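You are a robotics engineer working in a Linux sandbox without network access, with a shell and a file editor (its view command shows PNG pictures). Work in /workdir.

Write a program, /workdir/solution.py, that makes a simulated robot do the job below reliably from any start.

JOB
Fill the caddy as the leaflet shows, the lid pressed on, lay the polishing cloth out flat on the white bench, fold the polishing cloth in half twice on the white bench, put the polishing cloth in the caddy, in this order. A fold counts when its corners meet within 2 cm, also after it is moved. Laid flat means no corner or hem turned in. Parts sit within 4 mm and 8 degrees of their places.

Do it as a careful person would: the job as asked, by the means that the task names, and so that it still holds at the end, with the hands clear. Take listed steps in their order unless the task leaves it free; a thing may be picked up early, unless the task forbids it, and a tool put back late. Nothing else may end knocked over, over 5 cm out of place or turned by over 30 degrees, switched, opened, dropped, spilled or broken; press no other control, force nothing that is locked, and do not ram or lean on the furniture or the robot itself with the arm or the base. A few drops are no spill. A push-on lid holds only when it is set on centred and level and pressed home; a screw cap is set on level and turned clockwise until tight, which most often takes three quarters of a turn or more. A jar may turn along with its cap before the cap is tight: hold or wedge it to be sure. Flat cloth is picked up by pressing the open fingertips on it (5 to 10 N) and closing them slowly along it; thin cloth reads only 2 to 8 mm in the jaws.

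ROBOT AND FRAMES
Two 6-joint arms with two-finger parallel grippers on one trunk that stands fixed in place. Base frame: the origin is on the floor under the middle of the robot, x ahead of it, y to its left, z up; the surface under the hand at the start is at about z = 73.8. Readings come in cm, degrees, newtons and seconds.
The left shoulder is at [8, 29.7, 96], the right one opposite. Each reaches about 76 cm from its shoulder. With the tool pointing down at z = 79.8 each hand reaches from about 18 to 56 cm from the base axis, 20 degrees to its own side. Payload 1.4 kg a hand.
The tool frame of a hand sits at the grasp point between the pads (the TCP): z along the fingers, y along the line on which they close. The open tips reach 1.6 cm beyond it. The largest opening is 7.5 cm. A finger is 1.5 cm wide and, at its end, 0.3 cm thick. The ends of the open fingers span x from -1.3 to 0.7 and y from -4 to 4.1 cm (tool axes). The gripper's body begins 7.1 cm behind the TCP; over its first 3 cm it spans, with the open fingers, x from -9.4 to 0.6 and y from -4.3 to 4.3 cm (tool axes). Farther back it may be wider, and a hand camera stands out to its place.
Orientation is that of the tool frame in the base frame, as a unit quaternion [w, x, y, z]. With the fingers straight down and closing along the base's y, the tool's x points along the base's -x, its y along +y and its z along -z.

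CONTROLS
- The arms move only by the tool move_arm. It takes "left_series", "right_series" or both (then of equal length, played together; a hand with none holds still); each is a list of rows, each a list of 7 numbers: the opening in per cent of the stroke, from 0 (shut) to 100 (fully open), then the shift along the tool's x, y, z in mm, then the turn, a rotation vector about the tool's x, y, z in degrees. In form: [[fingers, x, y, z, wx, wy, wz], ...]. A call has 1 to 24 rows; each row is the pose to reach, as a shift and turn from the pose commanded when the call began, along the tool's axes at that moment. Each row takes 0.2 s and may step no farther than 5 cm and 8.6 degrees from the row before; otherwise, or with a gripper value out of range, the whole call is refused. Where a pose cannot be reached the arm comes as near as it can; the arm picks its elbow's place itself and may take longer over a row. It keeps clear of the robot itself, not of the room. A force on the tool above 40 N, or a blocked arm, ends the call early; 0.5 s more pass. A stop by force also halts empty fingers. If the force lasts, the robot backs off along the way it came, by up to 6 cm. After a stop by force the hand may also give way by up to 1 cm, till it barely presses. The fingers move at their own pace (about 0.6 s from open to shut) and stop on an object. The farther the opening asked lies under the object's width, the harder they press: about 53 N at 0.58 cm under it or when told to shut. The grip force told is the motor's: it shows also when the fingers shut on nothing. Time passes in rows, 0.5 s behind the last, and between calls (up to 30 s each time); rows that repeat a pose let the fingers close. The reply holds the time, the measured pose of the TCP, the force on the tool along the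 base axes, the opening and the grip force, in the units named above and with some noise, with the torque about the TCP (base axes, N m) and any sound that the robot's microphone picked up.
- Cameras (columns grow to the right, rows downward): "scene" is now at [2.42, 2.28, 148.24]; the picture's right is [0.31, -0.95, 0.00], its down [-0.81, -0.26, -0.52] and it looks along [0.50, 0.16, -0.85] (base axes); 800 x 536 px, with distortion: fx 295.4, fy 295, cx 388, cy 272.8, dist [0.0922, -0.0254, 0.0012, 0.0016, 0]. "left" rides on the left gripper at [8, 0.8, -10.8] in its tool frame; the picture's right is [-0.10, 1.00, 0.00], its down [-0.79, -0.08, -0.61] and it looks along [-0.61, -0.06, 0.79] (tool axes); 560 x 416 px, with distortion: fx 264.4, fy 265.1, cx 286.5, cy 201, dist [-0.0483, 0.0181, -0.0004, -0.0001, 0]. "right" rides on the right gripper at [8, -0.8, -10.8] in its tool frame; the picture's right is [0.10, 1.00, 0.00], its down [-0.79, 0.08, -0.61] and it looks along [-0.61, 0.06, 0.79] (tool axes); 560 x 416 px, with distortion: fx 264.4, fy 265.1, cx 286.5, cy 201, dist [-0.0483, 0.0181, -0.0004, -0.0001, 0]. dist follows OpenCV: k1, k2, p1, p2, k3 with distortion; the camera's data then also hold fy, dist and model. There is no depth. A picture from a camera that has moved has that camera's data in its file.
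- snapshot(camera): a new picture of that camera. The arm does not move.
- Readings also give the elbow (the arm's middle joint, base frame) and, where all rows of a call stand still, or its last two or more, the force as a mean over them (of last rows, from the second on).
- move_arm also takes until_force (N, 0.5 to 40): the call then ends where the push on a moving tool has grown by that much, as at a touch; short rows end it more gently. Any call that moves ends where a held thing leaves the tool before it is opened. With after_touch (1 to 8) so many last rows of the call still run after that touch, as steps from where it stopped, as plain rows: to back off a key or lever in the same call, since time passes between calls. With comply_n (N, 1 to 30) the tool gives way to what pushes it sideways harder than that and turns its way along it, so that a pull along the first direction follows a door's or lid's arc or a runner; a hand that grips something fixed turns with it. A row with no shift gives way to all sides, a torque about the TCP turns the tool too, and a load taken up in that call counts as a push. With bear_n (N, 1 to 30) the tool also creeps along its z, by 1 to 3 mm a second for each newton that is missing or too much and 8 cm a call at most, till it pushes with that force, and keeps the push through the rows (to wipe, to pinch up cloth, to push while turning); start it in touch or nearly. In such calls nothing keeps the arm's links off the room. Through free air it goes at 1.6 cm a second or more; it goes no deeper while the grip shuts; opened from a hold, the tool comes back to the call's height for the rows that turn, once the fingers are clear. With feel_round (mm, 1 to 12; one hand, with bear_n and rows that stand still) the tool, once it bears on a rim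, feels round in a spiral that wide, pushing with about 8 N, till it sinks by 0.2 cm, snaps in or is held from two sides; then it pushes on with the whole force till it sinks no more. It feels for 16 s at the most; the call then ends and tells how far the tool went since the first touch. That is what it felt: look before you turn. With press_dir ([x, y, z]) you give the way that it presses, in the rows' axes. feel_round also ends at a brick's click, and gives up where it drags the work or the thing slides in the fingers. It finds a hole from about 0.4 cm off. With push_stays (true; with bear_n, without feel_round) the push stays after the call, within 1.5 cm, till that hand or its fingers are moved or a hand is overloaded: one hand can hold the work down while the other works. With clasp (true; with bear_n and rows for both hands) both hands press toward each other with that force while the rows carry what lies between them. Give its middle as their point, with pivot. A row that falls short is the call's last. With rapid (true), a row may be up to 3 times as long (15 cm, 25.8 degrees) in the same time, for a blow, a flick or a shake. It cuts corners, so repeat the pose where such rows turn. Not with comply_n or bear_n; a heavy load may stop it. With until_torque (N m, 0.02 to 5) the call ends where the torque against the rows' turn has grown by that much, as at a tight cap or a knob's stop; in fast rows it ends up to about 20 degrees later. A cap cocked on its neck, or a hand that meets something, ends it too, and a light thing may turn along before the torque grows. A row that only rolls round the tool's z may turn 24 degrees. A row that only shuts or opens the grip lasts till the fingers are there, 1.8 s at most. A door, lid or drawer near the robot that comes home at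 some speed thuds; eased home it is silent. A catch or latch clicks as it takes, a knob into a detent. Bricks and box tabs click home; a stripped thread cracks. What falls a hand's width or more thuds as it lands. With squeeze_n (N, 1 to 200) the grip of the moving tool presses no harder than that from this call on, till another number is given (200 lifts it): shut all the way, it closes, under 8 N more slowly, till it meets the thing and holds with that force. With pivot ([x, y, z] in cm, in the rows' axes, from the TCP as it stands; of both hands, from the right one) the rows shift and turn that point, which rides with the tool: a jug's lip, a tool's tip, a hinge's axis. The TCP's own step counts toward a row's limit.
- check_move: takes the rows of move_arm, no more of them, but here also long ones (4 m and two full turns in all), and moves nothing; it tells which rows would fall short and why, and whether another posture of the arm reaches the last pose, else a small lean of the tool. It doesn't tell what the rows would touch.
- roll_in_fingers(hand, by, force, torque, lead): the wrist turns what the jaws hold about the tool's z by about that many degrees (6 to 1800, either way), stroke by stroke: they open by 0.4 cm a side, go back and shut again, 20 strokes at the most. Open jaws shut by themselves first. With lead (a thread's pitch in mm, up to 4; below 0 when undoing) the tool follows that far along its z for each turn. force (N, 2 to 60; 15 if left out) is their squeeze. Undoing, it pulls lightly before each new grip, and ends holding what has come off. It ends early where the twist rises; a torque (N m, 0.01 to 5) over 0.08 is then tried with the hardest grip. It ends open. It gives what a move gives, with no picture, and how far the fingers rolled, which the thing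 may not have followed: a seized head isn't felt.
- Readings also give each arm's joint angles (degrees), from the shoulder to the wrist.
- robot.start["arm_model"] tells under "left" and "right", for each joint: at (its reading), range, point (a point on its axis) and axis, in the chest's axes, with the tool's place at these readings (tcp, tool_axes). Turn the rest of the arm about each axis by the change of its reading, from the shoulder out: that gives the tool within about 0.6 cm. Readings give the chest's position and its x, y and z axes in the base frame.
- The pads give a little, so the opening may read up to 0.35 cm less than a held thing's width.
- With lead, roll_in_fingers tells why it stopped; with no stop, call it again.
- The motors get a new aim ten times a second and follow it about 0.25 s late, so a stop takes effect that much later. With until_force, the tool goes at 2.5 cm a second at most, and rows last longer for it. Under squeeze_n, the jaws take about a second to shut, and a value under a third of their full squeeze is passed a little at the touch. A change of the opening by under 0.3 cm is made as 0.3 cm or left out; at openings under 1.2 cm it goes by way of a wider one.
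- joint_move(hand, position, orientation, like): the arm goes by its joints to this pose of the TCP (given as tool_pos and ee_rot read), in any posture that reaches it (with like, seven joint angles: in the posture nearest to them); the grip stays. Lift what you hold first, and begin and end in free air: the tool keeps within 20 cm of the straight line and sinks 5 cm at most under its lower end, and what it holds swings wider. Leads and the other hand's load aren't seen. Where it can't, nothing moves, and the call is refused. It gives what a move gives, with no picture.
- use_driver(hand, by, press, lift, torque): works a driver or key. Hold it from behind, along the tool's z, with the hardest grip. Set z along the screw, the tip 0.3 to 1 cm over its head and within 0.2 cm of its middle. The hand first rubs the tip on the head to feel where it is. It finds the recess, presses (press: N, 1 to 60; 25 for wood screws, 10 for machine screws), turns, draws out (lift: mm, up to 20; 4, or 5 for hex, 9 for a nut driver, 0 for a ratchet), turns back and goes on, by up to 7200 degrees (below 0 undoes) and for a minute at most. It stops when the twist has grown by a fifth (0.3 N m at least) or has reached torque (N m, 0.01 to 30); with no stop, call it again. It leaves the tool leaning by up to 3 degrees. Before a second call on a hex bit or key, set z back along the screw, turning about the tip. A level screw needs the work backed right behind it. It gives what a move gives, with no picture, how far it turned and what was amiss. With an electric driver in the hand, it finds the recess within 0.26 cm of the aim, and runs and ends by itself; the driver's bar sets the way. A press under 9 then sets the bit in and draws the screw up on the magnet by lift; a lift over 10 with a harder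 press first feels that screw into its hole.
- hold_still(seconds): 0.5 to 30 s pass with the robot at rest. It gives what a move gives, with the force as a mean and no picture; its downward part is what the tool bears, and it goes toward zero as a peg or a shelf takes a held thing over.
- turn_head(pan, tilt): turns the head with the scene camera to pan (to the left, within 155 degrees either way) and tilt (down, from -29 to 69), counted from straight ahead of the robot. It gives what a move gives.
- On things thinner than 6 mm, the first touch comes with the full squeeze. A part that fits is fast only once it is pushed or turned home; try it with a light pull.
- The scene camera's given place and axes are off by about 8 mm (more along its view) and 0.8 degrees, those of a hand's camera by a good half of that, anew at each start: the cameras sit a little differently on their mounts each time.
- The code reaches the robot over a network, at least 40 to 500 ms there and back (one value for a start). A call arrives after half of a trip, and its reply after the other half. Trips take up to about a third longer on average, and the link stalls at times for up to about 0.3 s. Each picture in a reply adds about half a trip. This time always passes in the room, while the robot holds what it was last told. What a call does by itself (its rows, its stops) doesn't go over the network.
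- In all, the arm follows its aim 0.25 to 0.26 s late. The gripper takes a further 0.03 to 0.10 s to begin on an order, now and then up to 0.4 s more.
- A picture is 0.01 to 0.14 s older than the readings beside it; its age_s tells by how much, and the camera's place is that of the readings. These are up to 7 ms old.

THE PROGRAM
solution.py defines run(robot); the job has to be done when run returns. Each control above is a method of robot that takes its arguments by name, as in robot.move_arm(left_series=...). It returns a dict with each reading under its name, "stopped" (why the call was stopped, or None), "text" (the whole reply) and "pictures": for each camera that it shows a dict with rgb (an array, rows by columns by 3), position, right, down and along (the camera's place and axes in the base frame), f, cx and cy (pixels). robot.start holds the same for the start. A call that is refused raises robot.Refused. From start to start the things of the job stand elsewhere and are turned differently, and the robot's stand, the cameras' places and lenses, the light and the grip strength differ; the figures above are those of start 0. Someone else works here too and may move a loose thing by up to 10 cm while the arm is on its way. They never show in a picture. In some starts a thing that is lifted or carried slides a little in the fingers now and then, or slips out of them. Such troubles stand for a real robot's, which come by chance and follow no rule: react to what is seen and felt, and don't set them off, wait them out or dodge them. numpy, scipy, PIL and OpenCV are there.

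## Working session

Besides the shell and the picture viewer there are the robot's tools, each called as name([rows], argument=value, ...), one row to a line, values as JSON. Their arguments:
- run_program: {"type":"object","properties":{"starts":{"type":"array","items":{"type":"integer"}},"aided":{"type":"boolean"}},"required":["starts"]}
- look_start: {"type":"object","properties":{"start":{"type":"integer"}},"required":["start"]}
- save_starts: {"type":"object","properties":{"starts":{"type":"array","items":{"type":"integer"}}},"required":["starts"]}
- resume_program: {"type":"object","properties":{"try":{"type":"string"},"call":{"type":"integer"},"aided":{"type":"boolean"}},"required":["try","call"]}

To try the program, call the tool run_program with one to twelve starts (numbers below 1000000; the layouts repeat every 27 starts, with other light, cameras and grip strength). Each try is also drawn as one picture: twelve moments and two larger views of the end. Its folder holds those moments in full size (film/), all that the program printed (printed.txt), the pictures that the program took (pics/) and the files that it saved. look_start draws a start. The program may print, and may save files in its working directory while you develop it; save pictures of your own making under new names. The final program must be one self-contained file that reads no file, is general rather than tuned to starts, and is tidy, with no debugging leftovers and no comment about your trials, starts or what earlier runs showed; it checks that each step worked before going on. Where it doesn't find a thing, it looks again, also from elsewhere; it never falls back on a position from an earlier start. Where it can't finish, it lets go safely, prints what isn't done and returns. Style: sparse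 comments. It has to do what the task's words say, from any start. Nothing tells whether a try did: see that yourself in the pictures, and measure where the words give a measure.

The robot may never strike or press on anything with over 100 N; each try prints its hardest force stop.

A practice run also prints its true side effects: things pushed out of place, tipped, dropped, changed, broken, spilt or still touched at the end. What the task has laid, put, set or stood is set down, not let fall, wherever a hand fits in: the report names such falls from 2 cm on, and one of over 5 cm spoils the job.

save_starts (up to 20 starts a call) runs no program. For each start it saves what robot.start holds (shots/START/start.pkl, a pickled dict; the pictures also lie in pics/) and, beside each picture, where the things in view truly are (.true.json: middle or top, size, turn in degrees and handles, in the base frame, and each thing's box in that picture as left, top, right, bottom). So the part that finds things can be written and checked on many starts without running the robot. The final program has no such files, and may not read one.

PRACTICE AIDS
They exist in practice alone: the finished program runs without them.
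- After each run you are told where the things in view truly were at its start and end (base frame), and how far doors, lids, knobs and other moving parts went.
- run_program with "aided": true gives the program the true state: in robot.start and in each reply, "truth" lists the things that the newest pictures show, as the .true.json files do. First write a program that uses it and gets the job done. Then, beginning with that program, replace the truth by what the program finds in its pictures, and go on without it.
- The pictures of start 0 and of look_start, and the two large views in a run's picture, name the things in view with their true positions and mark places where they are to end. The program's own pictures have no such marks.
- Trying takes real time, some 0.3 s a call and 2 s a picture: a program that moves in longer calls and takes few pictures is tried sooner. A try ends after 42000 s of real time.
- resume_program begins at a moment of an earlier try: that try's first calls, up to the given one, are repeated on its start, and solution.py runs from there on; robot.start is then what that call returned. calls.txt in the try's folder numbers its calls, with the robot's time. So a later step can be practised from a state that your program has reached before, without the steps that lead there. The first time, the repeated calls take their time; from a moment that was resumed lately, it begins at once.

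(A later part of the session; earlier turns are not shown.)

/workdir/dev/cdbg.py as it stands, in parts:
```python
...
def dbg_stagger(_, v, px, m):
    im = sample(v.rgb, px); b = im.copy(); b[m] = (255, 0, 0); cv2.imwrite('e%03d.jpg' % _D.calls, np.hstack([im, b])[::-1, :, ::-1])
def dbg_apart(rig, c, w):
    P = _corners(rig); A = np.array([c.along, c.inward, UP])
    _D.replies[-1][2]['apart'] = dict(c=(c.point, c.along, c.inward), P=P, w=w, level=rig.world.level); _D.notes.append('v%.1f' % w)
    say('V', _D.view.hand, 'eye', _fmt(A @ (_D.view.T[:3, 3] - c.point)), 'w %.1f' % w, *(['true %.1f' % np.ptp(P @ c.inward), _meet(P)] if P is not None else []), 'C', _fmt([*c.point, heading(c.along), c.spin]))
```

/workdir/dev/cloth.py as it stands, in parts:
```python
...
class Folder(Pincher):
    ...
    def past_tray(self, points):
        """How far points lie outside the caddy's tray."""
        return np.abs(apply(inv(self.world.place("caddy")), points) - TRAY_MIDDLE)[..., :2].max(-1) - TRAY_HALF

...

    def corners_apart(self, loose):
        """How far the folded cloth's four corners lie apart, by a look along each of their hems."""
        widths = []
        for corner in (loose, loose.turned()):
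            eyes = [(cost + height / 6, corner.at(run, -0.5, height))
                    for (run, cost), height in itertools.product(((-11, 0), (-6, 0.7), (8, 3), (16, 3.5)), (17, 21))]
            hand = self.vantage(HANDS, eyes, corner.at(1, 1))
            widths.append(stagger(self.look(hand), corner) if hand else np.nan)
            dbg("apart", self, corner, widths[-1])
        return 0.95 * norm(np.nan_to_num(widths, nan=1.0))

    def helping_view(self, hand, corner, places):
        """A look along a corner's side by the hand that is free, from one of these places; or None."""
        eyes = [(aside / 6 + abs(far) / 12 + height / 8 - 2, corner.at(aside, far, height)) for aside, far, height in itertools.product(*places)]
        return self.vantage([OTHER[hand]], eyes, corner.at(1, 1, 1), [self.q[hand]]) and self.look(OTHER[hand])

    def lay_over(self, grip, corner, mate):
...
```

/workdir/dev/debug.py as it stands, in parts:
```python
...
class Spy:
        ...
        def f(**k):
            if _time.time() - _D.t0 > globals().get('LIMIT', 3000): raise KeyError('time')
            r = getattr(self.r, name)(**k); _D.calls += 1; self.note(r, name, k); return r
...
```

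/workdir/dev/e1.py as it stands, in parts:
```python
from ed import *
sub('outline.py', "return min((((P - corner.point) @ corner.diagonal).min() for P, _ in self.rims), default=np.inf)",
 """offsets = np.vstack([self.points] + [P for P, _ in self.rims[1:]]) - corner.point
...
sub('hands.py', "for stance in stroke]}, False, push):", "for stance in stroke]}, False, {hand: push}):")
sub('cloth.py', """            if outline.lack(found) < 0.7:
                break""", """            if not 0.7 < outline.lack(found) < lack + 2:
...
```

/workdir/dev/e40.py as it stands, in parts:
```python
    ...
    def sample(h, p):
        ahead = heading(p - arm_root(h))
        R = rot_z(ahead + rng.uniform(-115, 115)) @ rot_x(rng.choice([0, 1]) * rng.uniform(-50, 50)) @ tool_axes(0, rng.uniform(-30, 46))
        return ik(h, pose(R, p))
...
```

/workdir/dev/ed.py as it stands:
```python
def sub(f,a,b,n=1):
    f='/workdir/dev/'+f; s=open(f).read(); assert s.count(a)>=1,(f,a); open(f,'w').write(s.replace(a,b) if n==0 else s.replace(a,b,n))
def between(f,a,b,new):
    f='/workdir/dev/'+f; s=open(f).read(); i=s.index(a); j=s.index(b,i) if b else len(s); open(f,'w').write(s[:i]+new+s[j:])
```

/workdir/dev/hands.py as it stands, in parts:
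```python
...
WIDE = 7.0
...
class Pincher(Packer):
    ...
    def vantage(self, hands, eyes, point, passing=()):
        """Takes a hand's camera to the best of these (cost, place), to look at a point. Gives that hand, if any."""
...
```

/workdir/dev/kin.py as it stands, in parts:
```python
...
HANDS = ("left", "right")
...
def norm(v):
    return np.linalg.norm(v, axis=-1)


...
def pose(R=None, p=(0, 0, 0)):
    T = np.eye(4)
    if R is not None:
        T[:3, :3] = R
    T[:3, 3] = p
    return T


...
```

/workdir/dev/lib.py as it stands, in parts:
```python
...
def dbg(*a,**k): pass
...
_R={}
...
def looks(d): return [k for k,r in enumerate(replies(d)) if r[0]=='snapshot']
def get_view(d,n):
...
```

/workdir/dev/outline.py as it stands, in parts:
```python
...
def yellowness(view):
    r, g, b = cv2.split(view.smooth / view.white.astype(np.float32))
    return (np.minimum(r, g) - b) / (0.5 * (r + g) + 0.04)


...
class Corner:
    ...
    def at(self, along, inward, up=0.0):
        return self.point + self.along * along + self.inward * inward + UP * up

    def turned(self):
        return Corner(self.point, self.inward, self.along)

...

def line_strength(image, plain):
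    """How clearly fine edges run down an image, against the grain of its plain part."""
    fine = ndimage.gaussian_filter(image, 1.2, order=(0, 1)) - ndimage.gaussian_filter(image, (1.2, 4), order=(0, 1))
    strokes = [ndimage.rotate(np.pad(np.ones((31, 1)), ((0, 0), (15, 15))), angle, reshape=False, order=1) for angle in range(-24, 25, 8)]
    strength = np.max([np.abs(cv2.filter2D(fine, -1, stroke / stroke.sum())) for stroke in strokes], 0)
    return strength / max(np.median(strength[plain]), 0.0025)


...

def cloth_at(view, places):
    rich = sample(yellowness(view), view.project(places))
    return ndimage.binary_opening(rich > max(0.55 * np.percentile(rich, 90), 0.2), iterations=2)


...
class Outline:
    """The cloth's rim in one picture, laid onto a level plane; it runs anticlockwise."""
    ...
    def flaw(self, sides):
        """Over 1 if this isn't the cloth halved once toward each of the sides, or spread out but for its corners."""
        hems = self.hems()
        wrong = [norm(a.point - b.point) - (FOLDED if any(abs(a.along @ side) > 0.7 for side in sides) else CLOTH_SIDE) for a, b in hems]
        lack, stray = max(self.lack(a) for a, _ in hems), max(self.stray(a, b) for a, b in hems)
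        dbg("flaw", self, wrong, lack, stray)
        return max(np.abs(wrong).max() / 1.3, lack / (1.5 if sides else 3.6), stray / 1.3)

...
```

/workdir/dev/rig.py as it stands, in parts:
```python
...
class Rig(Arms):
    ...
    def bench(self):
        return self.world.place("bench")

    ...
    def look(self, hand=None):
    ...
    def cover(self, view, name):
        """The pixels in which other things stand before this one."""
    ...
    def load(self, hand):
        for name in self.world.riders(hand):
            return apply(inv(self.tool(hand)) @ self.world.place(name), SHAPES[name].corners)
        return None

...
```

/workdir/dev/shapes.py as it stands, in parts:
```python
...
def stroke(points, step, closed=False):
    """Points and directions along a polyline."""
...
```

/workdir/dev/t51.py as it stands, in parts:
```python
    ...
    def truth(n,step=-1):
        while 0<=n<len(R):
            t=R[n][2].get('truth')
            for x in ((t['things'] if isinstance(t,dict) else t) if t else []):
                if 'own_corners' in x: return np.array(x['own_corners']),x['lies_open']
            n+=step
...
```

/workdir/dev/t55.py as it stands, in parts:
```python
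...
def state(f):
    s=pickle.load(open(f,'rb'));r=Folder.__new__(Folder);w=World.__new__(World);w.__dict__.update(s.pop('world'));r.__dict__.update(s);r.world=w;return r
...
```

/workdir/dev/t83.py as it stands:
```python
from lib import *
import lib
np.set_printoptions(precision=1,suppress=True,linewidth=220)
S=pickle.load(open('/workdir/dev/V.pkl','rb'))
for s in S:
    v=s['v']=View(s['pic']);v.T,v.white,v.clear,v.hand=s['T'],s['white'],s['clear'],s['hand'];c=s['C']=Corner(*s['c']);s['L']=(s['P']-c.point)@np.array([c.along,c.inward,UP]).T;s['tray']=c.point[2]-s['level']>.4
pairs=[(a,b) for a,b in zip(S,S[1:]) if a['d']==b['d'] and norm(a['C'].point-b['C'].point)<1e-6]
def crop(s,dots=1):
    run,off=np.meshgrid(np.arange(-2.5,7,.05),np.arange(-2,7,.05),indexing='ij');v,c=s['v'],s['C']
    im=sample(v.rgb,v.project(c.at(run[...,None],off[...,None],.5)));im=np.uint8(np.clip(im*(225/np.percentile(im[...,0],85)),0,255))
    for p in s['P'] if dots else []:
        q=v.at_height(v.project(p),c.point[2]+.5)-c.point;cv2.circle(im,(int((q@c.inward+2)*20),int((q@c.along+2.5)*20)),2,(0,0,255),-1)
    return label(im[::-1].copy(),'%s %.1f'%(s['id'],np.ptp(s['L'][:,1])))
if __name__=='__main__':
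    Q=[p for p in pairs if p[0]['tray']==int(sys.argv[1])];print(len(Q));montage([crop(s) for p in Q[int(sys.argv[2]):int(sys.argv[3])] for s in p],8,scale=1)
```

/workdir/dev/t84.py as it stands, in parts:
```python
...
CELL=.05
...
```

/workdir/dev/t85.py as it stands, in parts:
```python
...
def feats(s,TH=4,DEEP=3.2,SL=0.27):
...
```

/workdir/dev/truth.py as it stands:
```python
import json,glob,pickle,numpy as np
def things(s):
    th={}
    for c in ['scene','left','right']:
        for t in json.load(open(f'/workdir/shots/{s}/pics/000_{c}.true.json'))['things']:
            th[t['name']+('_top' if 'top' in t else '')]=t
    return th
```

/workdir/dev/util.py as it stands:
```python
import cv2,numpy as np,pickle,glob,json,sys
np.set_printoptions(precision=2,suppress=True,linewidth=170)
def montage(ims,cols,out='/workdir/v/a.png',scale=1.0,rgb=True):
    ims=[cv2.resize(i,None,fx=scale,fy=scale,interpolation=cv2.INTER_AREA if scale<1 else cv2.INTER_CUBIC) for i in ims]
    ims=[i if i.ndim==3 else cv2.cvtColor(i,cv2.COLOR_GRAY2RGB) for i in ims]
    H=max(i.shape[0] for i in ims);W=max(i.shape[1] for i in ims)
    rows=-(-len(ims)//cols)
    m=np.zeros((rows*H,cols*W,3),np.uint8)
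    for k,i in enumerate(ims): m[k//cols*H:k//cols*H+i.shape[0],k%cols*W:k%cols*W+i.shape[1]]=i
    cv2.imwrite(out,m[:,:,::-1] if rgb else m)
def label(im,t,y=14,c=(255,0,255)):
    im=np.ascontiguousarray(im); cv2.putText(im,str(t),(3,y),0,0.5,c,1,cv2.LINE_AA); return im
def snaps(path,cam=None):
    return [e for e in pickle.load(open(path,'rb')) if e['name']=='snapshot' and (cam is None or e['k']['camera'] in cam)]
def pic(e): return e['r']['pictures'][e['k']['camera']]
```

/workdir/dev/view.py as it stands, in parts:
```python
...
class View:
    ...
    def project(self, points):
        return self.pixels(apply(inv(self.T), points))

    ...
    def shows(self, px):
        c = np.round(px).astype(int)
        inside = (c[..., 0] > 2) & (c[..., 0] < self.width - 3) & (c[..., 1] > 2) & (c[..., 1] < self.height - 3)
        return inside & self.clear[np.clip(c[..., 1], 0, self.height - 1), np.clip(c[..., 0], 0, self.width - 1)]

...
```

View /workdir/v/a.png

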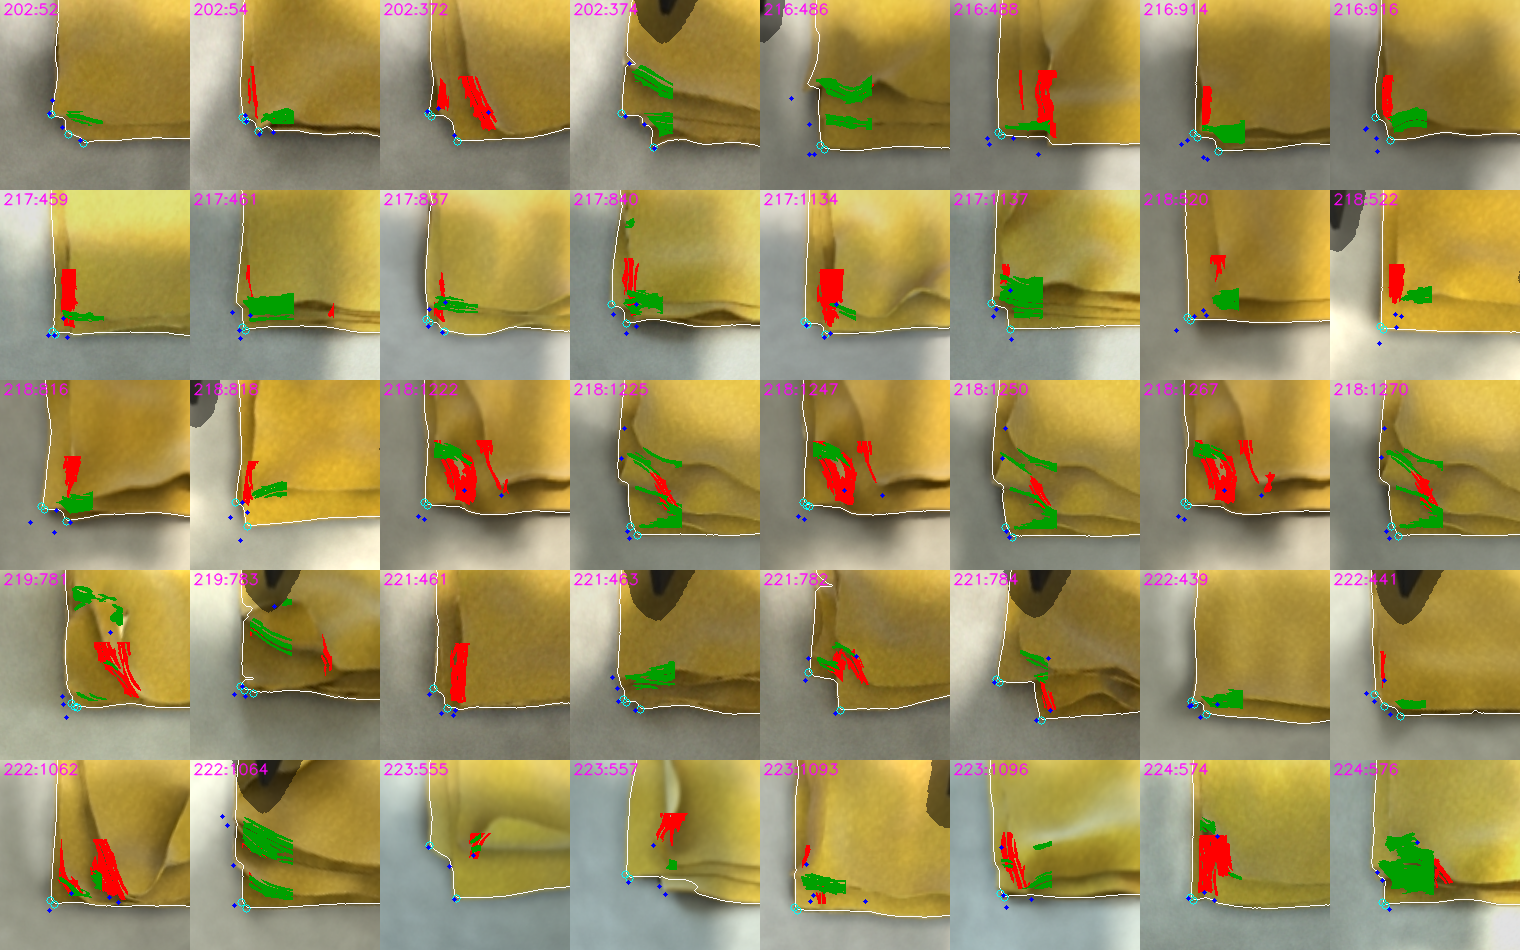

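```bash
cd /workdir/dev && cat > t86.py <<'E'
from t85 import *
for s in S: feats(s)
pickle.dump([[{k:s[k] for k in ('id','tray','a','b','cloth','inner','known','L','P','pts','rgb','Q')} for s in p] for p in pairs],open('V2.pkl','wb'))
E
python t86.py; cat > t87.py <<'E'
from lib import *
np.set_printoptions(precision=1,suppress=True,linewidth=220,formatter={'float':lambda x:'%.1f'%x})
pairs=[p for p in pickle.load(open('/workdir/dev/V2.pkl','rb')) if p[0]['id'] not in('218:1247','218:1267')];CELL=.05
run,off=np.meshgrid(np.arange(-3,9,CELL),np.arange(-3,9,CELL),indexing='ij')
def tru(s): P=s['P'];return max(norm((p-q)[:2]) for p in P for q in P),max(norm(p-q) for p in P for q in P)
def thin(a,b,inner,TH,LEN,DOM):
    M=(a>TH)&(a>DOM*b)&(a==ndimage.maximum_filter1d(a,15,axis=1))&inner
    lab,n=ndimage.label(ndimage.binary_dilation(M,iterations=2));return M&(np.bincount(lab[M],minlength=n+1)>LEN)[lab]
def F(s,TH=3.5,LEN=14,DOM=.8,DEEP=3.0,WIDE=2.5):
    side,tip,front=s['pts'];x0,y0=side[1],front[0]
    A=thin(s['a'],s['b'],s['inner'],TH,LEN,DOM)&(run<y0+DEEP)&(off<x0+4.5)
    B=thin(s['b'].T,s['a'].T,s['inner'].T,TH,LEN,DOM).T&(run<y0+4.5)&(off<x0+WIDE)
    s.update(A=A,B=B)
    return np.array([front[1]-x0,off[A].max(initial=x0)-x0,side[0]-y0,run[B].max(initial=y0)-y0])
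def width(fa,fb,k=.8): return max(fa[0],fa[1],k*fb[3]-.2)
if __name__=='__main__':
    R=[(tru(a),a,b,F(a),F(b)) for a,b in pairs]
    for t,a,b,fa,fb in sorted(R,key=lambda r:r[0]):
        print('%9s'%a['id'],int(a['tray']),'xy %.1f 3d %.1f |'%t,'%.1f'%np.ptp(a['L'][:,1]),fa[:2],fb[3:],'| %.1f'%np.ptp(b['L'][:,1]),fb[:2],fa[3:],'| %.1f %.1f'%(np.hypot(width(fa,fb,0),width(fb,fa,0)),np.hypot(width(fa,fb),width(fb,fa))))
E
python t87.py
```

```text
  217:459 0 xy 1.0 3d 1.1 | 0.9 [0.1 0.9] [1.3] | 0.9 [0.1 0.4] [1.1] | 1.0 1.2
 217:1175 1 xy 1.1 3d 1.9 | 0.9 [0.1 0.8] [1.1] | 0.9 [0.1 1.2] [2.5] | 1.5 2.0
  217:837 0 xy 1.3 3d 1.3 | 0.8 [0.9 0.8] [1.5] | 1.2 [0.7 1.0] [1.4] | 1.4 1.5
  221:501 1 xy 1.3 3d 1.3 | 1.2 [0.3 1.2] [1.7] | 0.5 [0.4 0.0] [0.0] | 1.3 1.3
  227:663 0 xy 1.4 3d 3.1 | 0.9 [1.1 2.2] [3.5] | 1.3 [0.1 2.0] [3.5] | 3.0 3.7
 217:1134 0 xy 1.4 3d 2.1 | 1.3 [1.0 1.4] [2.6] | 0.9 [0.9 0.6] [1.4] | 1.7 2.1
  216:914 0 xy 1.5 3d 1.5 | 1.4 [1.2 0.0] [1.1] | 0.6 [0.7 0.5] [1.0] | 1.5 1.5
  222:439 0 xy 1.5 3d 1.7 | 1.4 [0.7 0.0] [0.0] | 1.3 [1.3 0.0] [0.7] | 1.5 1.5
  222:480 1 xy 1.6 3d 1.6 | 1.6 [0.6 0.0] [0.0] | 0.5 [0.5 0.5] [0.9] | 0.9 0.9
  223:594 1 xy 1.6 3d 2.1 | 1.4 [1.2 1.7] [3.6] | 1.3 [3.7 1.6] [2.9] | 4.1 4.6
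  221:461 0 xy 1.7 3d 1.7 | 1.2 [0.7 1.3] [1.9] | 1.1 [0.8 0.0] [0.0] | 1.6 1.6
  224:574 0 xy 1.7 3d 3.0 | 1.3 [0.1 2.0] [3.0] | 1.7 [0.1 0.0] [1.2] | 2.1 2.3
  227:703 1 xy 1.7 3d 3.1 | 0.7 [1.5 1.7] [2.0] | 1.7 [0.2 2.7] [2.4] | 3.3 3.3
  217:878 1 xy 1.8 3d 1.8 | 1.2 [1.2 0.8] [1.0] | 1.4 [1.4 1.3] [1.9] | 1.9 1.9
  218:520 0 xy 1.9 3d 2.0 | 1.6 [0.1 1.5] [1.7] | 1.1 [0.1 0.7] [1.1] | 1.7 1.7
   202:52 0 xy 2.0 3d 2.2 | 1.7 [1.6 0.0] [0.3] | 1.4 [0.8 0.6] [1.3] | 1.8 1.8
  218:816 0 xy 2.0 3d 2.0 | 2.0 [1.2 1.6] [1.8] | 0.8 [0.6 0.7] [1.1] | 1.7 1.8
   202:91 1 xy 2.1 3d 2.2 | 1.8 [1.7 0.0] [0.3] | 0.9 [0.9 0.9] [1.5] | 2.0 2.0
  224:613 1 xy 2.1 3d 2.7 | 0.7 [0.2 0.0] [1.2] | 2.0 [0.3 1.8] [0.0] | 1.8 2.0
  224:938 0 xy 2.1 3d 2.4 | 1.3 [0.9 0.7] [1.0] | 2.0 [1.9 2.3] [3.3] | 2.5 2.7
  219:781 0 xy 2.2 3d 3.6 | 1.8 [0.3 3.1] [4.5] | 1.6 [0.6 4.5] [4.5] | 5.5 5.6
  223:555 0 xy 2.2 3d 2.5 | 2.1 [1.3 2.4] [0.7] | 1.7 [0.2 2.3] [2.4] | 3.4 3.4
  225:909 0 xy 2.3 3d 2.3 | 2.3 [1.1 2.3] [2.8] | 0.3 [1.1 0.0] [1.0] | 2.6 2.6
  219:820 1 xy 2.3 3d 2.7 | 1.4 [1.0 3.5] [1.9] | 1.8 [0.2 3.3] [4.2] | 4.8 4.8
  225:983 0 xy 2.4 3d 2.5 | 2.3 [1.3 0.0] [2.8] | 0.9 [0.1 0.1] [1.5] | 1.3 2.3
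  202:413 1 xy 2.5 3d 2.8 | 2.3 [1.2 2.5] [2.9] | 1.4 [1.5 0.0] [0.0] | 2.9 2.9
  216:528 1 xy 2.6 3d 2.7 | 1.1 [0.2 0.0] [1.3] | 2.6 [0.3 2.6] [3.2] | 2.7 2.8
  221:821 1 xy 2.7 3d 2.7 | 1.8 [1.4 2.0] [2.4] | 2.3 [2.4 1.8] [3.3] | 3.2 3.2
  216:486 0 xy 2.7 3d 2.7 | 1.1 [0.2 0.0] [0.3] | 2.5 [0.1 2.4] [3.1] | 2.4 2.4
  216:970 1 xy 3.1 3d 4.6 | 3.0 [0.2 2.1] [4.1] | 1.0 [0.2 0.0] [3.5] | 2.1 4.1
  202:372 0 xy 3.1 3d 3.6 | 2.8 [1.4 3.1] [3.8] | 1.5 [1.6 0.0] [0.0] | 3.5 3.5
  221:782 0 xy 3.1 3d 3.1 | 2.5 [1.6 2.9] [3.3] | 2.8 [2.2 2.7] [3.3] | 4.0 4.0
  224:977 1 xy 3.1 3d 3.5 | 2.4 [0.3 3.1] [3.1] | 2.5 [0.8 2.5] [1.9] | 4.0 4.0
 222:1062 0 xy 3.3 3d 3.6 | 3.2 [0.2 3.5] [4.1] | 0.6 [0.2 0.0] [1.4] | 3.5 3.6
 223:1093 0 xy 3.3 3d 3.3 | 3.0 [0.1 1.4] [3.2] | 1.5 [0.2 0.9] [1.5] | 1.7 2.6
  225:534 0 xy 3.8 3d 3.8 | 3.7 [2.4 1.0] [1.5] | 0.9 [0.5 0.0] [1.0] | 2.5 2.5
 218:1222 0 xy 3.9 3d 4.3 | 3.8 [0.1 3.6] [4.3] | 0.5 [0.3 2.3] [2.7] | 4.3 4.3
 223:1135 1 xy 4.0 3d 4.0 | 4.0 [0.2 1.2] [2.1] | 0.3 [0.2 0.5] [0.0] | 1.4 1.6
  225:574 1 xy 4.8 3d 4.9 | 4.8 [0.2 4.1] [3.7] | 0.4 [0.1 0.0] [0.0] | 4.2 4.2
```

```bash
cd /workdir/dev && for f in cloth outline hands parts job; do cp $f.py bak/${f}_135.py; done; python - <<'E'
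from ed import *
between('outline.py','def line_strength(','def cloth_at(','''def edge_strength(shade, inner):
    """How clearly fine edges run down an image, against the grain of its inner part."""
    fine = ndimage.gaussian_filter(shade, 1.2, order=(0, 1)) - ndimage.gaussian_filter(shade, (1.2, 4), order=(0, 1))
    strokes = [ndimage.rotate(np.pad(np.ones((21, 1)), ((0, 0), (10, 10))), angle, reshape=False, order=1) for angle in range(-32, 33, 8)]
    strength = np.max([np.abs(cv2.filter2D(fine, -1, stroke / stroke.sum())) for stroke in strokes], 0)
    return inner * strength / max(np.median(strength[inner]), 0.0025)


def edge_lines(strength, crosswise):
    ridges = (strength > np.maximum(3.5, 0.8 * crosswise)) & (strength == ndimage.maximum_filter1d(strength, 15, axis=1))
    lines, count = ndimage.label(ndimage.binary_dilation(ridges, iterations=2))
    return ridges & (np.bincount(lines[ridges], minlength=count + 1) > 14)[lines]


def stagger(view, corner):
    """How far apart the layers' edges lie at a corner, along its hem and across it, in a view along that hem; or None."""
    run, off = np.meshgrid(*[np.arange(-3, 9, 0.05)] * 2, indexing="ij")
    px = view.project(corner.at(run[..., None], off[..., None], 0.5))
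    rgb, known = sample(np.float32(view.rgb), px), ndimage.binary_erosion(view.shows(px), iterations=10, border_value=1)
    rich, bright = sample(yellowness(view), px), rgb[..., :2].min(2) - rgb[..., 2]
    yellow = (rich > 0.6 * np.percentile(rich * known, 88)) & (bright > 0.3 * np.percentile(bright * known, 88))
    blobs = ndimage.label(ndimage.binary_opening(yellow, iterations=3))[0]
    cloth = blobs == np.argmax(np.bincount(blobs[known], minlength=2)[1:]) + 1
    cloth = np.logical_or.accumulate(cloth, 0) & np.logical_or.accumulate(cloth, 1)
    depth = ndimage.distance_transform_cdt(cloth, "taxicab") * known
    if np.mean(depth > 7) < 0.1:
        return None
    shade = np.log(rgb.sum(2) + 20)
    nearest = ndimage.distance_transform_edt(depth <= 4, return_distances=False, return_indices=True)
    shade = np.where(depth > 4, shade, ndimage.gaussian_filter(shade[tuple(nearest)], 3))
    along, across = edge_strength(shade, depth > 7), edge_strength(shade.T, depth.T > 7)
    spots = np.c_[run[depth > 0], off[depth > 0]]
    tip = spots[spots.sum(1).argmin()]
    if known[np.hypot(run - tip[0], off - tip[1]) < 1.8].mean() < 0.8:
        return None
    spots = spots[np.abs(spots - tip).max(1) < 3.5]
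    side, front = (spots[np.argmin(spots @ way)] for way in ([0.4, 1], [1, 0.27]))
    run, off = run - front[0], off - side[1]
    hems = edge_lines(along, across.T) & (run < 3) & (off < 4.5)
    ends = edge_lines(across, along.T).T & (run < 4.5) & (off < 2.5)
    return 0.8 * run[ends].max(initial=0) - 0.2, off[hems].max(initial=front[1] - side[1])


''')
between('cloth.py','    def corners_apart(','    def helping_view(','''    def corners_apart(self, loose):
        """How far the folded cloth's four corners lie apart, by a look along each of their hems."""
        widths = []
        for corner, order in ((loose, 1), (loose.turned(), -1)):
            eyes = [(cost + height / 6, corner.at(run, -0.5, height))
                    for (run, cost), height in itertools.product(((-11, 0), (-6, 0.7), (8, 3), (16, 3.5)), (17, 21))]
            hand = self.vantage(HANDS, eyes, corner.at(1, 1))
            if hand:
                view = self.look(hand)
                view.clear &= ~self.cover(view, "caddy")
                seen = stagger(view, corner)
                dbg("apart", self, corner, seen)
                widths += [seen[::order]] if seen else []
        return norm(np.max(widths + [(0.5, 0.5)], 0)) + 0.2 * (len(widths) < 2)

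''')
E
grep -n -A12 "def dbg_apart" cdbg.py; grep -n -A8 "def dbg_stagger" cdbg.py; cat t55.py; cat t78.py t79.py looks.py; cat lib.py | head -40
```

```text
74:def dbg_apart(rig, c, w):
75-    P = _corners(rig); A = np.array([c.along, c.inward, UP])
76-    _D.replies[-1][2]['apart'] = dict(c=(c.point, c.along, c.inward), P=P, w=w, level=rig.world.level); _D.notes.append('v%.1f' % w)
77-    say('V', _D.view.hand, 'eye', _fmt(A @ (_D.view.T[:3, 3] - c.point)), 'w %.1f' % w, *(['true %.1f' % np.ptp(P @ c.inward), _meet(P)] if P is not None else []), 'C', _fmt([*c.point, heading(c.along), c.spin]))
72:def dbg_stagger(_, v, px, m):
73-    im = sample(v.rgb, px); b = im.copy(); b[m] = (255, 0, 0); cv2.imwrite('e%03d.jpg' % _D.calls, np.hstack([im, b])[::-1, :, ::-1])
74-def dbg_apart(rig, c, w):
75-    P = _corners(rig); A = np.array([c.along, c.inward, UP])
76-    _D.replies[-1][2]['apart'] = dict(c=(c.point, c.along, c.inward), P=P, w=w, level=rig.world.level); _D.notes.append('v%.1f' % w)
77-    say('V', _D.view.hand, 'eye', _fmt(A @ (_D.view.T[:3, 3] - c.point)), 'w %.1f' % w, *(['true %.1f' % np.ptp(P @ c.inward), _meet(P)] if P is not None else []), 'C', _fmt([*c.point, heading(c.along), c.spin]))
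# head view of each corner of flat states, with lack and the true displacement
from lib import *
def state(f):
    s=pickle.load(open(f,'rb'));r=Folder.__new__(Folder);w=World.__new__(World);w.__dict__.update(s.pop('world'));r.__dict__.update(s);r.world=w;return r
def head(d,n):
    r=state(f'{d}/state_s{n}.pkl');v=get_view(d,max(k for k in looks(d) if k<=n));zone=r.bench@pose(p=[-12,0,0.1])
    bare=~v.hull(apply(inv(v.T)@r.world.place('caddy'),SHAPES['caddy'].corners),2)
    return r,v,Outline(v,zone,(27,49),bare),np.array(v.truth['polishing cloth']['own_corners'])
if __name__=='__main__':
  rows=[]
  for d in sorted(glob.glob('/workdir/runs/%s_*'%sys.argv[1])):
    L=[l.split() for l in open(d+'/log.txt') if len(l.split())>3]
    for i,w in enumerate(L):
        if w[2]=='CLOTH' and w[3]=='0' and float(w[7])<1.3:
            ks=[]
            for x in L[i+1:]:
                if x[2]=='CLOTH': break
                if x[2]=='lack': ks.append((int(x[-1]),x[3]))
            if not ks: continue
            r,v,o,P=head(d,int(w[0]));C=[c for c,_ in o.hems()];idx=[np.argmin(norm(P-c.point)) for c in C]
            P=P+apply(r.world.place('caddy'),UP*1.5)-v.truth['caddy']['centre'];mid=np.array(v.truth['polishing cloth']['centre'])+P[0]-v.truth['polishing cloth']['own_corners'][0]
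            for c,k in zip(C,idx): rows.append((21.0-norm((P[k]-mid)[:2]),P[k,2]-r.world.level,o.lack(c),[b for a,b in ks if a==k][:1],d[-3:],w[0],k,c.point[0]))
  rows.sort(key=lambda r:-r[0])
  for r in rows:
    if r[0]>1.3 or r[2]>0.85 or (r[3] and (r[3][0]=='None' or float(r[3][0])>0.85)): print('in %.1f z %.1f head %.1f close %s %s:%s c%d x%.0f'%(r[:3]+(''.join(r[3]),)+r[4:]))
  print(len(rows))
from lib import *
import lib
np.set_printoptions(precision=1,suppress=True,linewidth=220)
F=[];lib.dbg=lambda k,*a:F.append(a[1]) if k=='fingers' else 0
for n in sys.argv[1:]:
  for d in sorted(glob.glob(f'/workdir/runs/{n}_start*')):
    for k,r in enumerate(replies(d)):
        s=r[2].get('side')
        if not s: continue
        v=get_view(d,k);c=Corner(*s['c']);A=np.array([c.along,c.inward,UP]);P=s['P'];P=P[norm(P-c.point)<10]
        if s['fingers']:
            T=v.info['tools'][s['hand']];print(d[-3:],k,'held',A@overhang(v,T,c.along),F[-1],'true',*((P-apply(T,[0,0,1.4]))@A.T))
        else:
            places=plane_grid(pose(p=c.at(.5,.5,.5)),(4,4),.1);print(d[-3:],k,'mate',A@(utmost(places[cloth_at(v,places)],-c.along-.6*c.inward)-c.point),'true',*((P-c.point)@A.T))
    lib._R.clear()
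from lib import *
import lib
ims=[]
for d in sorted(sum((glob.glob(f'/workdir/runs/{n}*') for n in sys.argv[2:]),[])):
    for k,r in enumerate(replies(d)):
        s=r[2].get('side')
        if not s or str(int(s['fingers'])) not in sys.argv[1]: continue
        v=get_view(d,k);c=Corner(*s['c']);P=s['P'];P=P[norm(P-c.point)<10];S=3 if s['fingers'] else 2
        im=cv2.resize(v.rgb,None,fx=S,fy=S,interpolation=cv2.INTER_CUBIC);T=v.info['tools'][s['hand']]
        for p in v.project(P): cv2.circle(im,tuple(((p+.5)*S).astype(int).tolist()),3,(255,0,0),-1)
        for p in v.project(apply(T,np.vstack(both_fingers(FINGER_BODY,.3)))): cv2.circle(im,tuple(((p+.5)*S).astype(int).tolist()),2,(0,255,0),-1)
        ims.append(label(cv2.getRectSubPix(im,(280,220),tuple((v.project(P.mean(0)+c.along*1.5)*S).tolist())),'%s:%d'%(d[-3:],k)))
    lib._R.clear()
montage(ims,4,scale=1)

def _lay_over(self, grip, corner, mate):
    hand, far, way = grip.hand, grip.aside > FOLDED / 2, second_fold(grip, corner, mate); other = OTHER[hand]; Z = np.zeros(3)
    held, loose = (Corner(end.at(FOLDED, 0), -end.along, end.inward) if far else end for end in (corner, mate))
    self.lead({hand: way[:1]}); self.sync(hand)
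    dbg("tell", self, "lift", hand, corner)
    view = self.helping_view(hand, held, ((0, 5, 10), (22, 28, 34), (14, 19)))
    if view: dbg("side", self, view, hand, held, 1, Z)
    view = self.helping_view(hand, loose, ((0, 2), (-12, -6, 0, 6), (18, 23)))
    if view: dbg("side", self, view, hand, loose, 0, Z)
    eyes = [(far / 12 + aside / 6 + height / 8 - 4, loose.at(aside, -far, height)) for far, height, aside in itertools.product((22, 28, 34, 40), (12, 15, 18, 22), (0, 4))]
    ok = self.vantage([other], eyes, loose.at(0, 1, 1), [self.reach(hand, stance)[0] for stance in way + [withdrawn(way[-1], -mate.inward)]])
    if ok: dbg("side", self, self.look(other), hand, held, 2, Z)
    else: self.make_way({hand: way})
    self.lead({hand: way[1:]}, 1.0)
    if ok: dbg("side", self, self.look(other), hand, loose, 3, Z)
Folder.lay_over = _lay_over
_tray_corners = Folder.tray_corners
Folder.tray_corners = lambda rig, spin: _tray_corners(rig, -spin if getattr(_D, 'rounds', 0) else spin)
import sys,time,os; sys.path.insert(0,'/workdir/dev')
from util import *
from truth import things
MODS=[m for m in ('kin','view','shapes','body','world','find','rig','parts','outline','hands','cloth','job') if os.path.exists(f'/workdir/dev/{m}.py')]
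def dbg(*a,**k): pass
for m in MODS: exec(compile(open(f'/workdir/dev/{m}.py').read(),f'/workdir/dev/{m}.py','exec'))
NAMES={'tin':'beeswax tin','lid':'tin lid','brush':'round wax brush','flask':'small oil flask','cork':'cork block','stand':'brush stand','caddy':'caddy'}
def joints(st,h):
    a=st[h+'_joint angles'];s=SIDE[h]
    return np.array([-s*a[0],a[1],a[3],a[4],s*(a[5]-90),-s*a[6]])
def mask_robot(v,st):
    B=inv(v.T);m=v.hull(apply(B,SHELF.corners+SHELF_AT),3)
    for h in HANDS:
        q=joints(st,h)
        for a,b,r in limbs(h,q): m|=v.hull(apply(B,np.vstack([a+BALL*(r+.7),b+BALL*(r+.7)])),3)
        for P in gripper_parts(7.5): m|=v.hull(apply(B@fk(h,q),P),5)
    v.clear=~m
def draw(v,shape,T,im,c=(255,0,255)):
    _,px,_=edge_pixels(v,shape,T)
    for p in np.round(px).astype(int): im[p[1],p[0]]=c
def run_dir(n,s): return f'/workdir/runs/{int(n):03d}_start{s}'
_R={}
def replies(d):
    if d not in _R: _R[d]=pickle.load(open(d+'/replies.pkl','rb'))
    return _R[d]
def looks(d): return [k for k,r in enumerate(replies(d)) if r[0]=='snapshot']
def get_view(d,n):
    name,k,r=replies(d)[n];cam=k['camera'];p=dict(r['pictures'][cam])
    F=[f for f in sorted(glob.glob(d+'/pics/*.png'),key=lambda f:int(os.path.basename(f).split('_')[0])) if not os.path.basename(f).startswith('000')]
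    L=looks(d);p['rgb']=cv2.imread(F[L.index(n)-len(L)])[:,:,::-1].copy()
    v=View(p);v.hand=None if cam=='scene' else cam;i=v.info=r.get('view');v.n=n
    if i:
        v.T=i['T'];v.white=i['white'];v.clear=np.unpackbits(i['clear'])[:v.height*v.width].reshape(v.height,v.width)>0
    t=r.get('truth');v.truth={x['name']+('_top' if 'top' in x else ''):x for x in ((t['things'] if isinstance(t,dict) else t) if t else [])}
    return v
```

```bash
cd /workdir/dev && python - <<'E'
from ed import *
between('cdbg.py','def dbg_stagger(','def dbg_apart(','')
sub('cdbg.py',"def dbg_apart(rig, c, w):\n","def dbg_apart(rig, c, seen):\n    near, w = seen or (np.nan, np.nan)\n")
sub('cdbg.py',"'w %.1f' % w, *(['true","'near %.1f w %.1f' % (near, w), *(['true")
E
cat > t88.py <<'E'
from t83 import *
from t55 import state
def tru(s): P=s['P'];return max(norm((p-q)[:2]) for p in P for q in P),max(norm(p-q) for p in P for q in P)
out=[]
for a,b in sorted(pairs,key=lambda p:tru(p[0])):
    W=[w[::o] for w,o in ((stagger(a['v'],a['C']),1),(stagger(b['v'],b['C']),-1)) if w]
    out.append('%s %.1f/%.1f:%.1f%s'%(a['id'],*tru(a),norm(np.max(W+[(.5,.5)],0))+.2*(len(W)<2),'*'*(2-len(W))))
print(' | '.join(out))
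for a,b in pairs:
    if not a['tray']: continue
    d=a['d'];n=max(k for k in [int(f.split('_s')[-1][:-4]) for f in glob.glob(d+'/state_s*.pkl')] if k<a['k'])
    r=state(f'{d}/state_s{n}.pkl');v=get_view(d,max(k for k in looks(d) if k<=n));t=[]
    for h in (.1,1.3):
        o=Outline(v,r.bench@pose(p=[-12,0,h]),(27,49),np.ones_like(v.clear));c=min((c for e in o.hems() for c in e),key=lambda c:norm(c.point-a['C'].point))
        t.append('flaw %.1f past %.1f off %s'%(o.flaw([c.along,c.inward]),r.past_tray(o.points).max(),((a['P']-c.point)@np.array([c.along,c.inward]).T).min(0)))
    print(a['id'],*t,'true past %.1f'%r.past_tray(a['P']).max(),v.truth['polishing cloth'].get('size'));lib._R.clear()
E
python t88.py; grep -n -B1 -A8 "def dbg_side" cdbg.py; grep -n -A16 "def dbg_tell" cdbg.py; grep -n -A8 "def _corners" cdbg.py
```

```text
217:459 1.0/1.1:1.2 | 217:1175 1.1/1.9:2.0 | 217:837 1.3/1.3:1.5 | 221:501 1.3/1.3:1.3 | 227:663 1.4/3.1:3.7 | 217:1134 1.4/2.1:2.1 | 216:914 1.5/1.5:1.5 | 222:439 1.5/1.7:1.5 | 222:480 1.6/1.6:1.0 | 223:594 1.6/2.1:4.5 | 221:461 1.7/1.7:1.6 | 224:574 1.7/3.0:2.3 | 227:703 1.7/3.1:3.3 | 217:878 1.8/1.8:1.9 | 218:520 1.9/2.0:1.7 | 202:52 2.0/2.2:2.0 | 218:816 2.0/2.0:1.8 | 202:91 2.1/2.2:2.1 | 224:613 2.1/2.7:2.1 | 224:938 2.1/2.4:2.7 | 219:781 2.2/3.6:5.6 | 223:555 2.2/2.5:3.4 | 225:909 2.3/2.3:2.7 | 219:820 2.3/2.7:4.8 | 225:983 2.4/2.5:2.3 | 202:413 2.5/2.8:2.9 | 216:528 2.6/2.7:2.8 | 221:821 2.7/2.7:3.2 | 216:486 2.7/2.7:2.7 | 216:970 3.1/4.6:4.1 | 202:372 3.1/3.6:3.5 | 221:782 3.1/3.1:4.0 | 224:977 3.1/3.5:4.0 | 222:1062 3.3/3.6:3.6 | 223:1093 3.3/3.3:2.6 | 225:534 3.8/3.8:2.5 | 218:1222 3.9/4.3:4.3 | 218:1267 3.9/4.3:4.2 | 218:1247 3.9/4.3:4.2 | 223:1135 4.0/4.0:1.6 | 225:574 4.8/4.9:4.1
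202:91 flaw 1.4 past -1.2 off [0.1 1.4] flaw 1.2 past -1.6 off [0.6 0.7] true past -2.6 None
202:413 flaw 1.0 past 31.5 off [-14.  -24.9] flaw 0.8 past 31.4 off [-13.6 -25.2] true past -1.9 None
216:528 flaw 1.4 past 32.9 off [ -4.5 -34.5] flaw 1.2 past 32.7 off [ -3.9 -34.6] true past -1.9 None
216:970 flaw 1.1 past 30.2 off [ -3. -22.] flaw 0.9 past 30.0 off [ -2.4 -22.1] true past -1.2 None
217:878 flaw 0.9 past 29.8 off [ -2.9 -32.7] flaw 0.7 past 29.5 off [ -3.8 -32.7] true past -2.3 None
217:1175 flaw 1.5 past 0.2 off [-0.3  0.2] flaw 1.3 past -0.5 off [0.6 0.5] true past -2.1 None
219:820 flaw 1.3 past -0.6 off [1.1 1.1] flaw 1.2 past -1.4 off [0.3 0.6] true past -2.7 None
221:501 flaw 0.9 past 38.5 off [ -9.5 -39.7] flaw 0.7 past 38.2 off [ -9.1 -40.1] true past -1.2 None
221:821 flaw 1.2 past 38.0 off [-11.8 -20.7] flaw 1.0 past 37.7 off [-11.3 -21.1] true past -0.9 None
222:480 flaw 1.3 past -1.1 off [0.6 1.3] flaw 1.1 past -1.3 off [-0.1  0.7] true past -2.2 None
223:594 flaw 1.3 past 29.6 off [  4.8 -29.9] flaw 1.1 past 29.2 off [  5.3 -29.9] true past -2.8 None
223:1135 flaw 1.4 past -0.6 off [-0.1 -0.3] flaw 1.0 past -1.6 off [ 0.7 -0.1] true past -2.8 None
224:613 flaw 0.5 past 40.8 off [ -0.2 -40.3] flaw 0.3 past 40.6 off [  0.3 -40.3] true past -0.9 None
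224:977 flaw 1.0 past 39.6 off [  2.7 -26.6] flaw 0.8 past 39.5 off [  3.1 -27. ] true past -0.5 None
225:574 flaw 0.9 past 36.1 off [ -8.5 -34. ] flaw 0.7 past 35.9 off [ -8.1 -34.4] true past -2.0 None
227:703 flaw 0.7 past 39.5 off [  7.  -42.2] flaw 0.5 past 39.2 off [  6.1 -42.3] true past -2.1 None
65-def dbg_fingers(_, d): say("  fingers", d)
66:def dbg_side(rig, v, hand, c, fingers, extra):
67-    x, y = v.project(c.at(1, 1, 2 * bool(fingers))).astype(int); cv2.imwrite('w%03d.jpg' % _D.calls, cv2.resize(cv2.getRectSubPix(v.rgb, (190, 130), (float(x), float(y)))[..., ::-1], None, fx=2, fy=2, interpolation=cv2.INTER_CUBIC))
68-    P = _corners(rig); A = np.array([c.along, c.inward, UP]); o = rig.grounded(c.point)
69-    _D.replies[-1][2]['side'] = dict(c=(c.point, c.along, c.inward), hand=hand, fingers=fingers, P=P, tips=rig.tips(hand), level=rig.world.level)
70-    say('  extra', A @ extra)
71-    if P is not None: say('W', int(fingers), 'eye', _fmt(A @ (v.T[:3, 3] - o)), 'tip', _fmt(A @ (rig.tips(hand) - o)), *['%d' % k + _fmt(A @ (p - o)) for k, p in enumerate(P) if norm(p - o) < 10])
72-def dbg_apart(rig, c, seen):
73-    near, w = seen or (np.nan, np.nan)
74-    P = _corners(rig); A = np.array([c.along, c.inward, UP])
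49:def dbg_tell(rig, tag, hand, c):
50-    if not globals().get('DOWN'): return
51-    v = _D.view if tag == 'under' else rig.look(hand); cv2.imwrite('m%03d.jpg' % _D.calls, v.rgb[40:380, 95:475, ::-1]); P = _corners(rig); A = np.array([c.along, c.inward, UP]); o = rig.grounded(c.point)
52-    if P is not None: say('T', hand[0], tag, '%.2f' % rig.gap(hand), 'tip', _fmt(A @ (rig.tips(hand) - o)), 'b %d l' % rig.stance[hand][5], rig.reach(hand, rig.stance[hand])[1], *['%d' % k + _fmt(A @ (p - o)) for k, p in enumerate(P) if norm((p - c.point) * LEVEL) < (17 if rig.sides else 9)], _meet(P) if tag == 'off' else '')
53-def dbg_site(rig, cost, T): say('SITE', float(cost), T[:2, 3].round(), round(heading(T[:3, 0])))
54-def _plan(p):
55-    if not p: return ''
56-    if isinstance(p[0], list): return ' '.join('%s t%d' % (g.hand[0], g.tilt) for g, c, m in p[0]) + ' pin t%d tow %d' % (p[1][4], p[2])
57-    return '%s t%d a%.0f at %s in %d pin t%d' % (p[0].hand[0], p[0].tilt, p[0].aside, p[1].point[:2].astype(int), heading(p[1].inward), p[3][4])
58-def dbg_fold(rig, cost, p): say('FOLD', float(cost), _plan(p) if cost < 1e9 else '')
59-def dbg_lack(rig, lack):
60-    P = _corners(rig); say('  lack', lack, *(['D %.1f/%.1f z' % (norm((P[0] - P[2])[:2]), norm((P[1] - P[3])[:2])), _fmt(P[:, 2] - rig.world.level), np.argmin(norm(P - rig.tips(_D.view.hand)))] if P is not None else []))
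61-def dbg_align(rig, turn, shift): say('  align', turn, np.round(shift, 1))
62-def dbg_shoved(rig, m): say('  shoved', *map(_fmt, m))
63-
64-def dbg_watch(rig, c): say('  watch', float(c))
65-def dbg_fingers(_, d): say("  fingers", d)
5:def _corners(rig):
6-    c = _D.truth.get('polishing cloth')
7-    if not c or 'own_corners' not in c: return None
8-    return np.array(c['own_corners']) + apply(rig.world.place('caddy'), UP * 1.5) - _D.truth['caddy']['centre']
9-def _meet(P):
10-    if P is None: return ''
11-    D = spatial.distance.cdist(P, P)
12-    return 'MEET %s all %.1f xy %.1f' % (np.round(min([D[0, 1], D[2, 3]], [D[0, 3], D[1, 2]], key=max), 1), D.max(), spatial.distance.pdist(P[:, :2]).max())
13-def dbg_flaw(o, *m): o.measures = m
```

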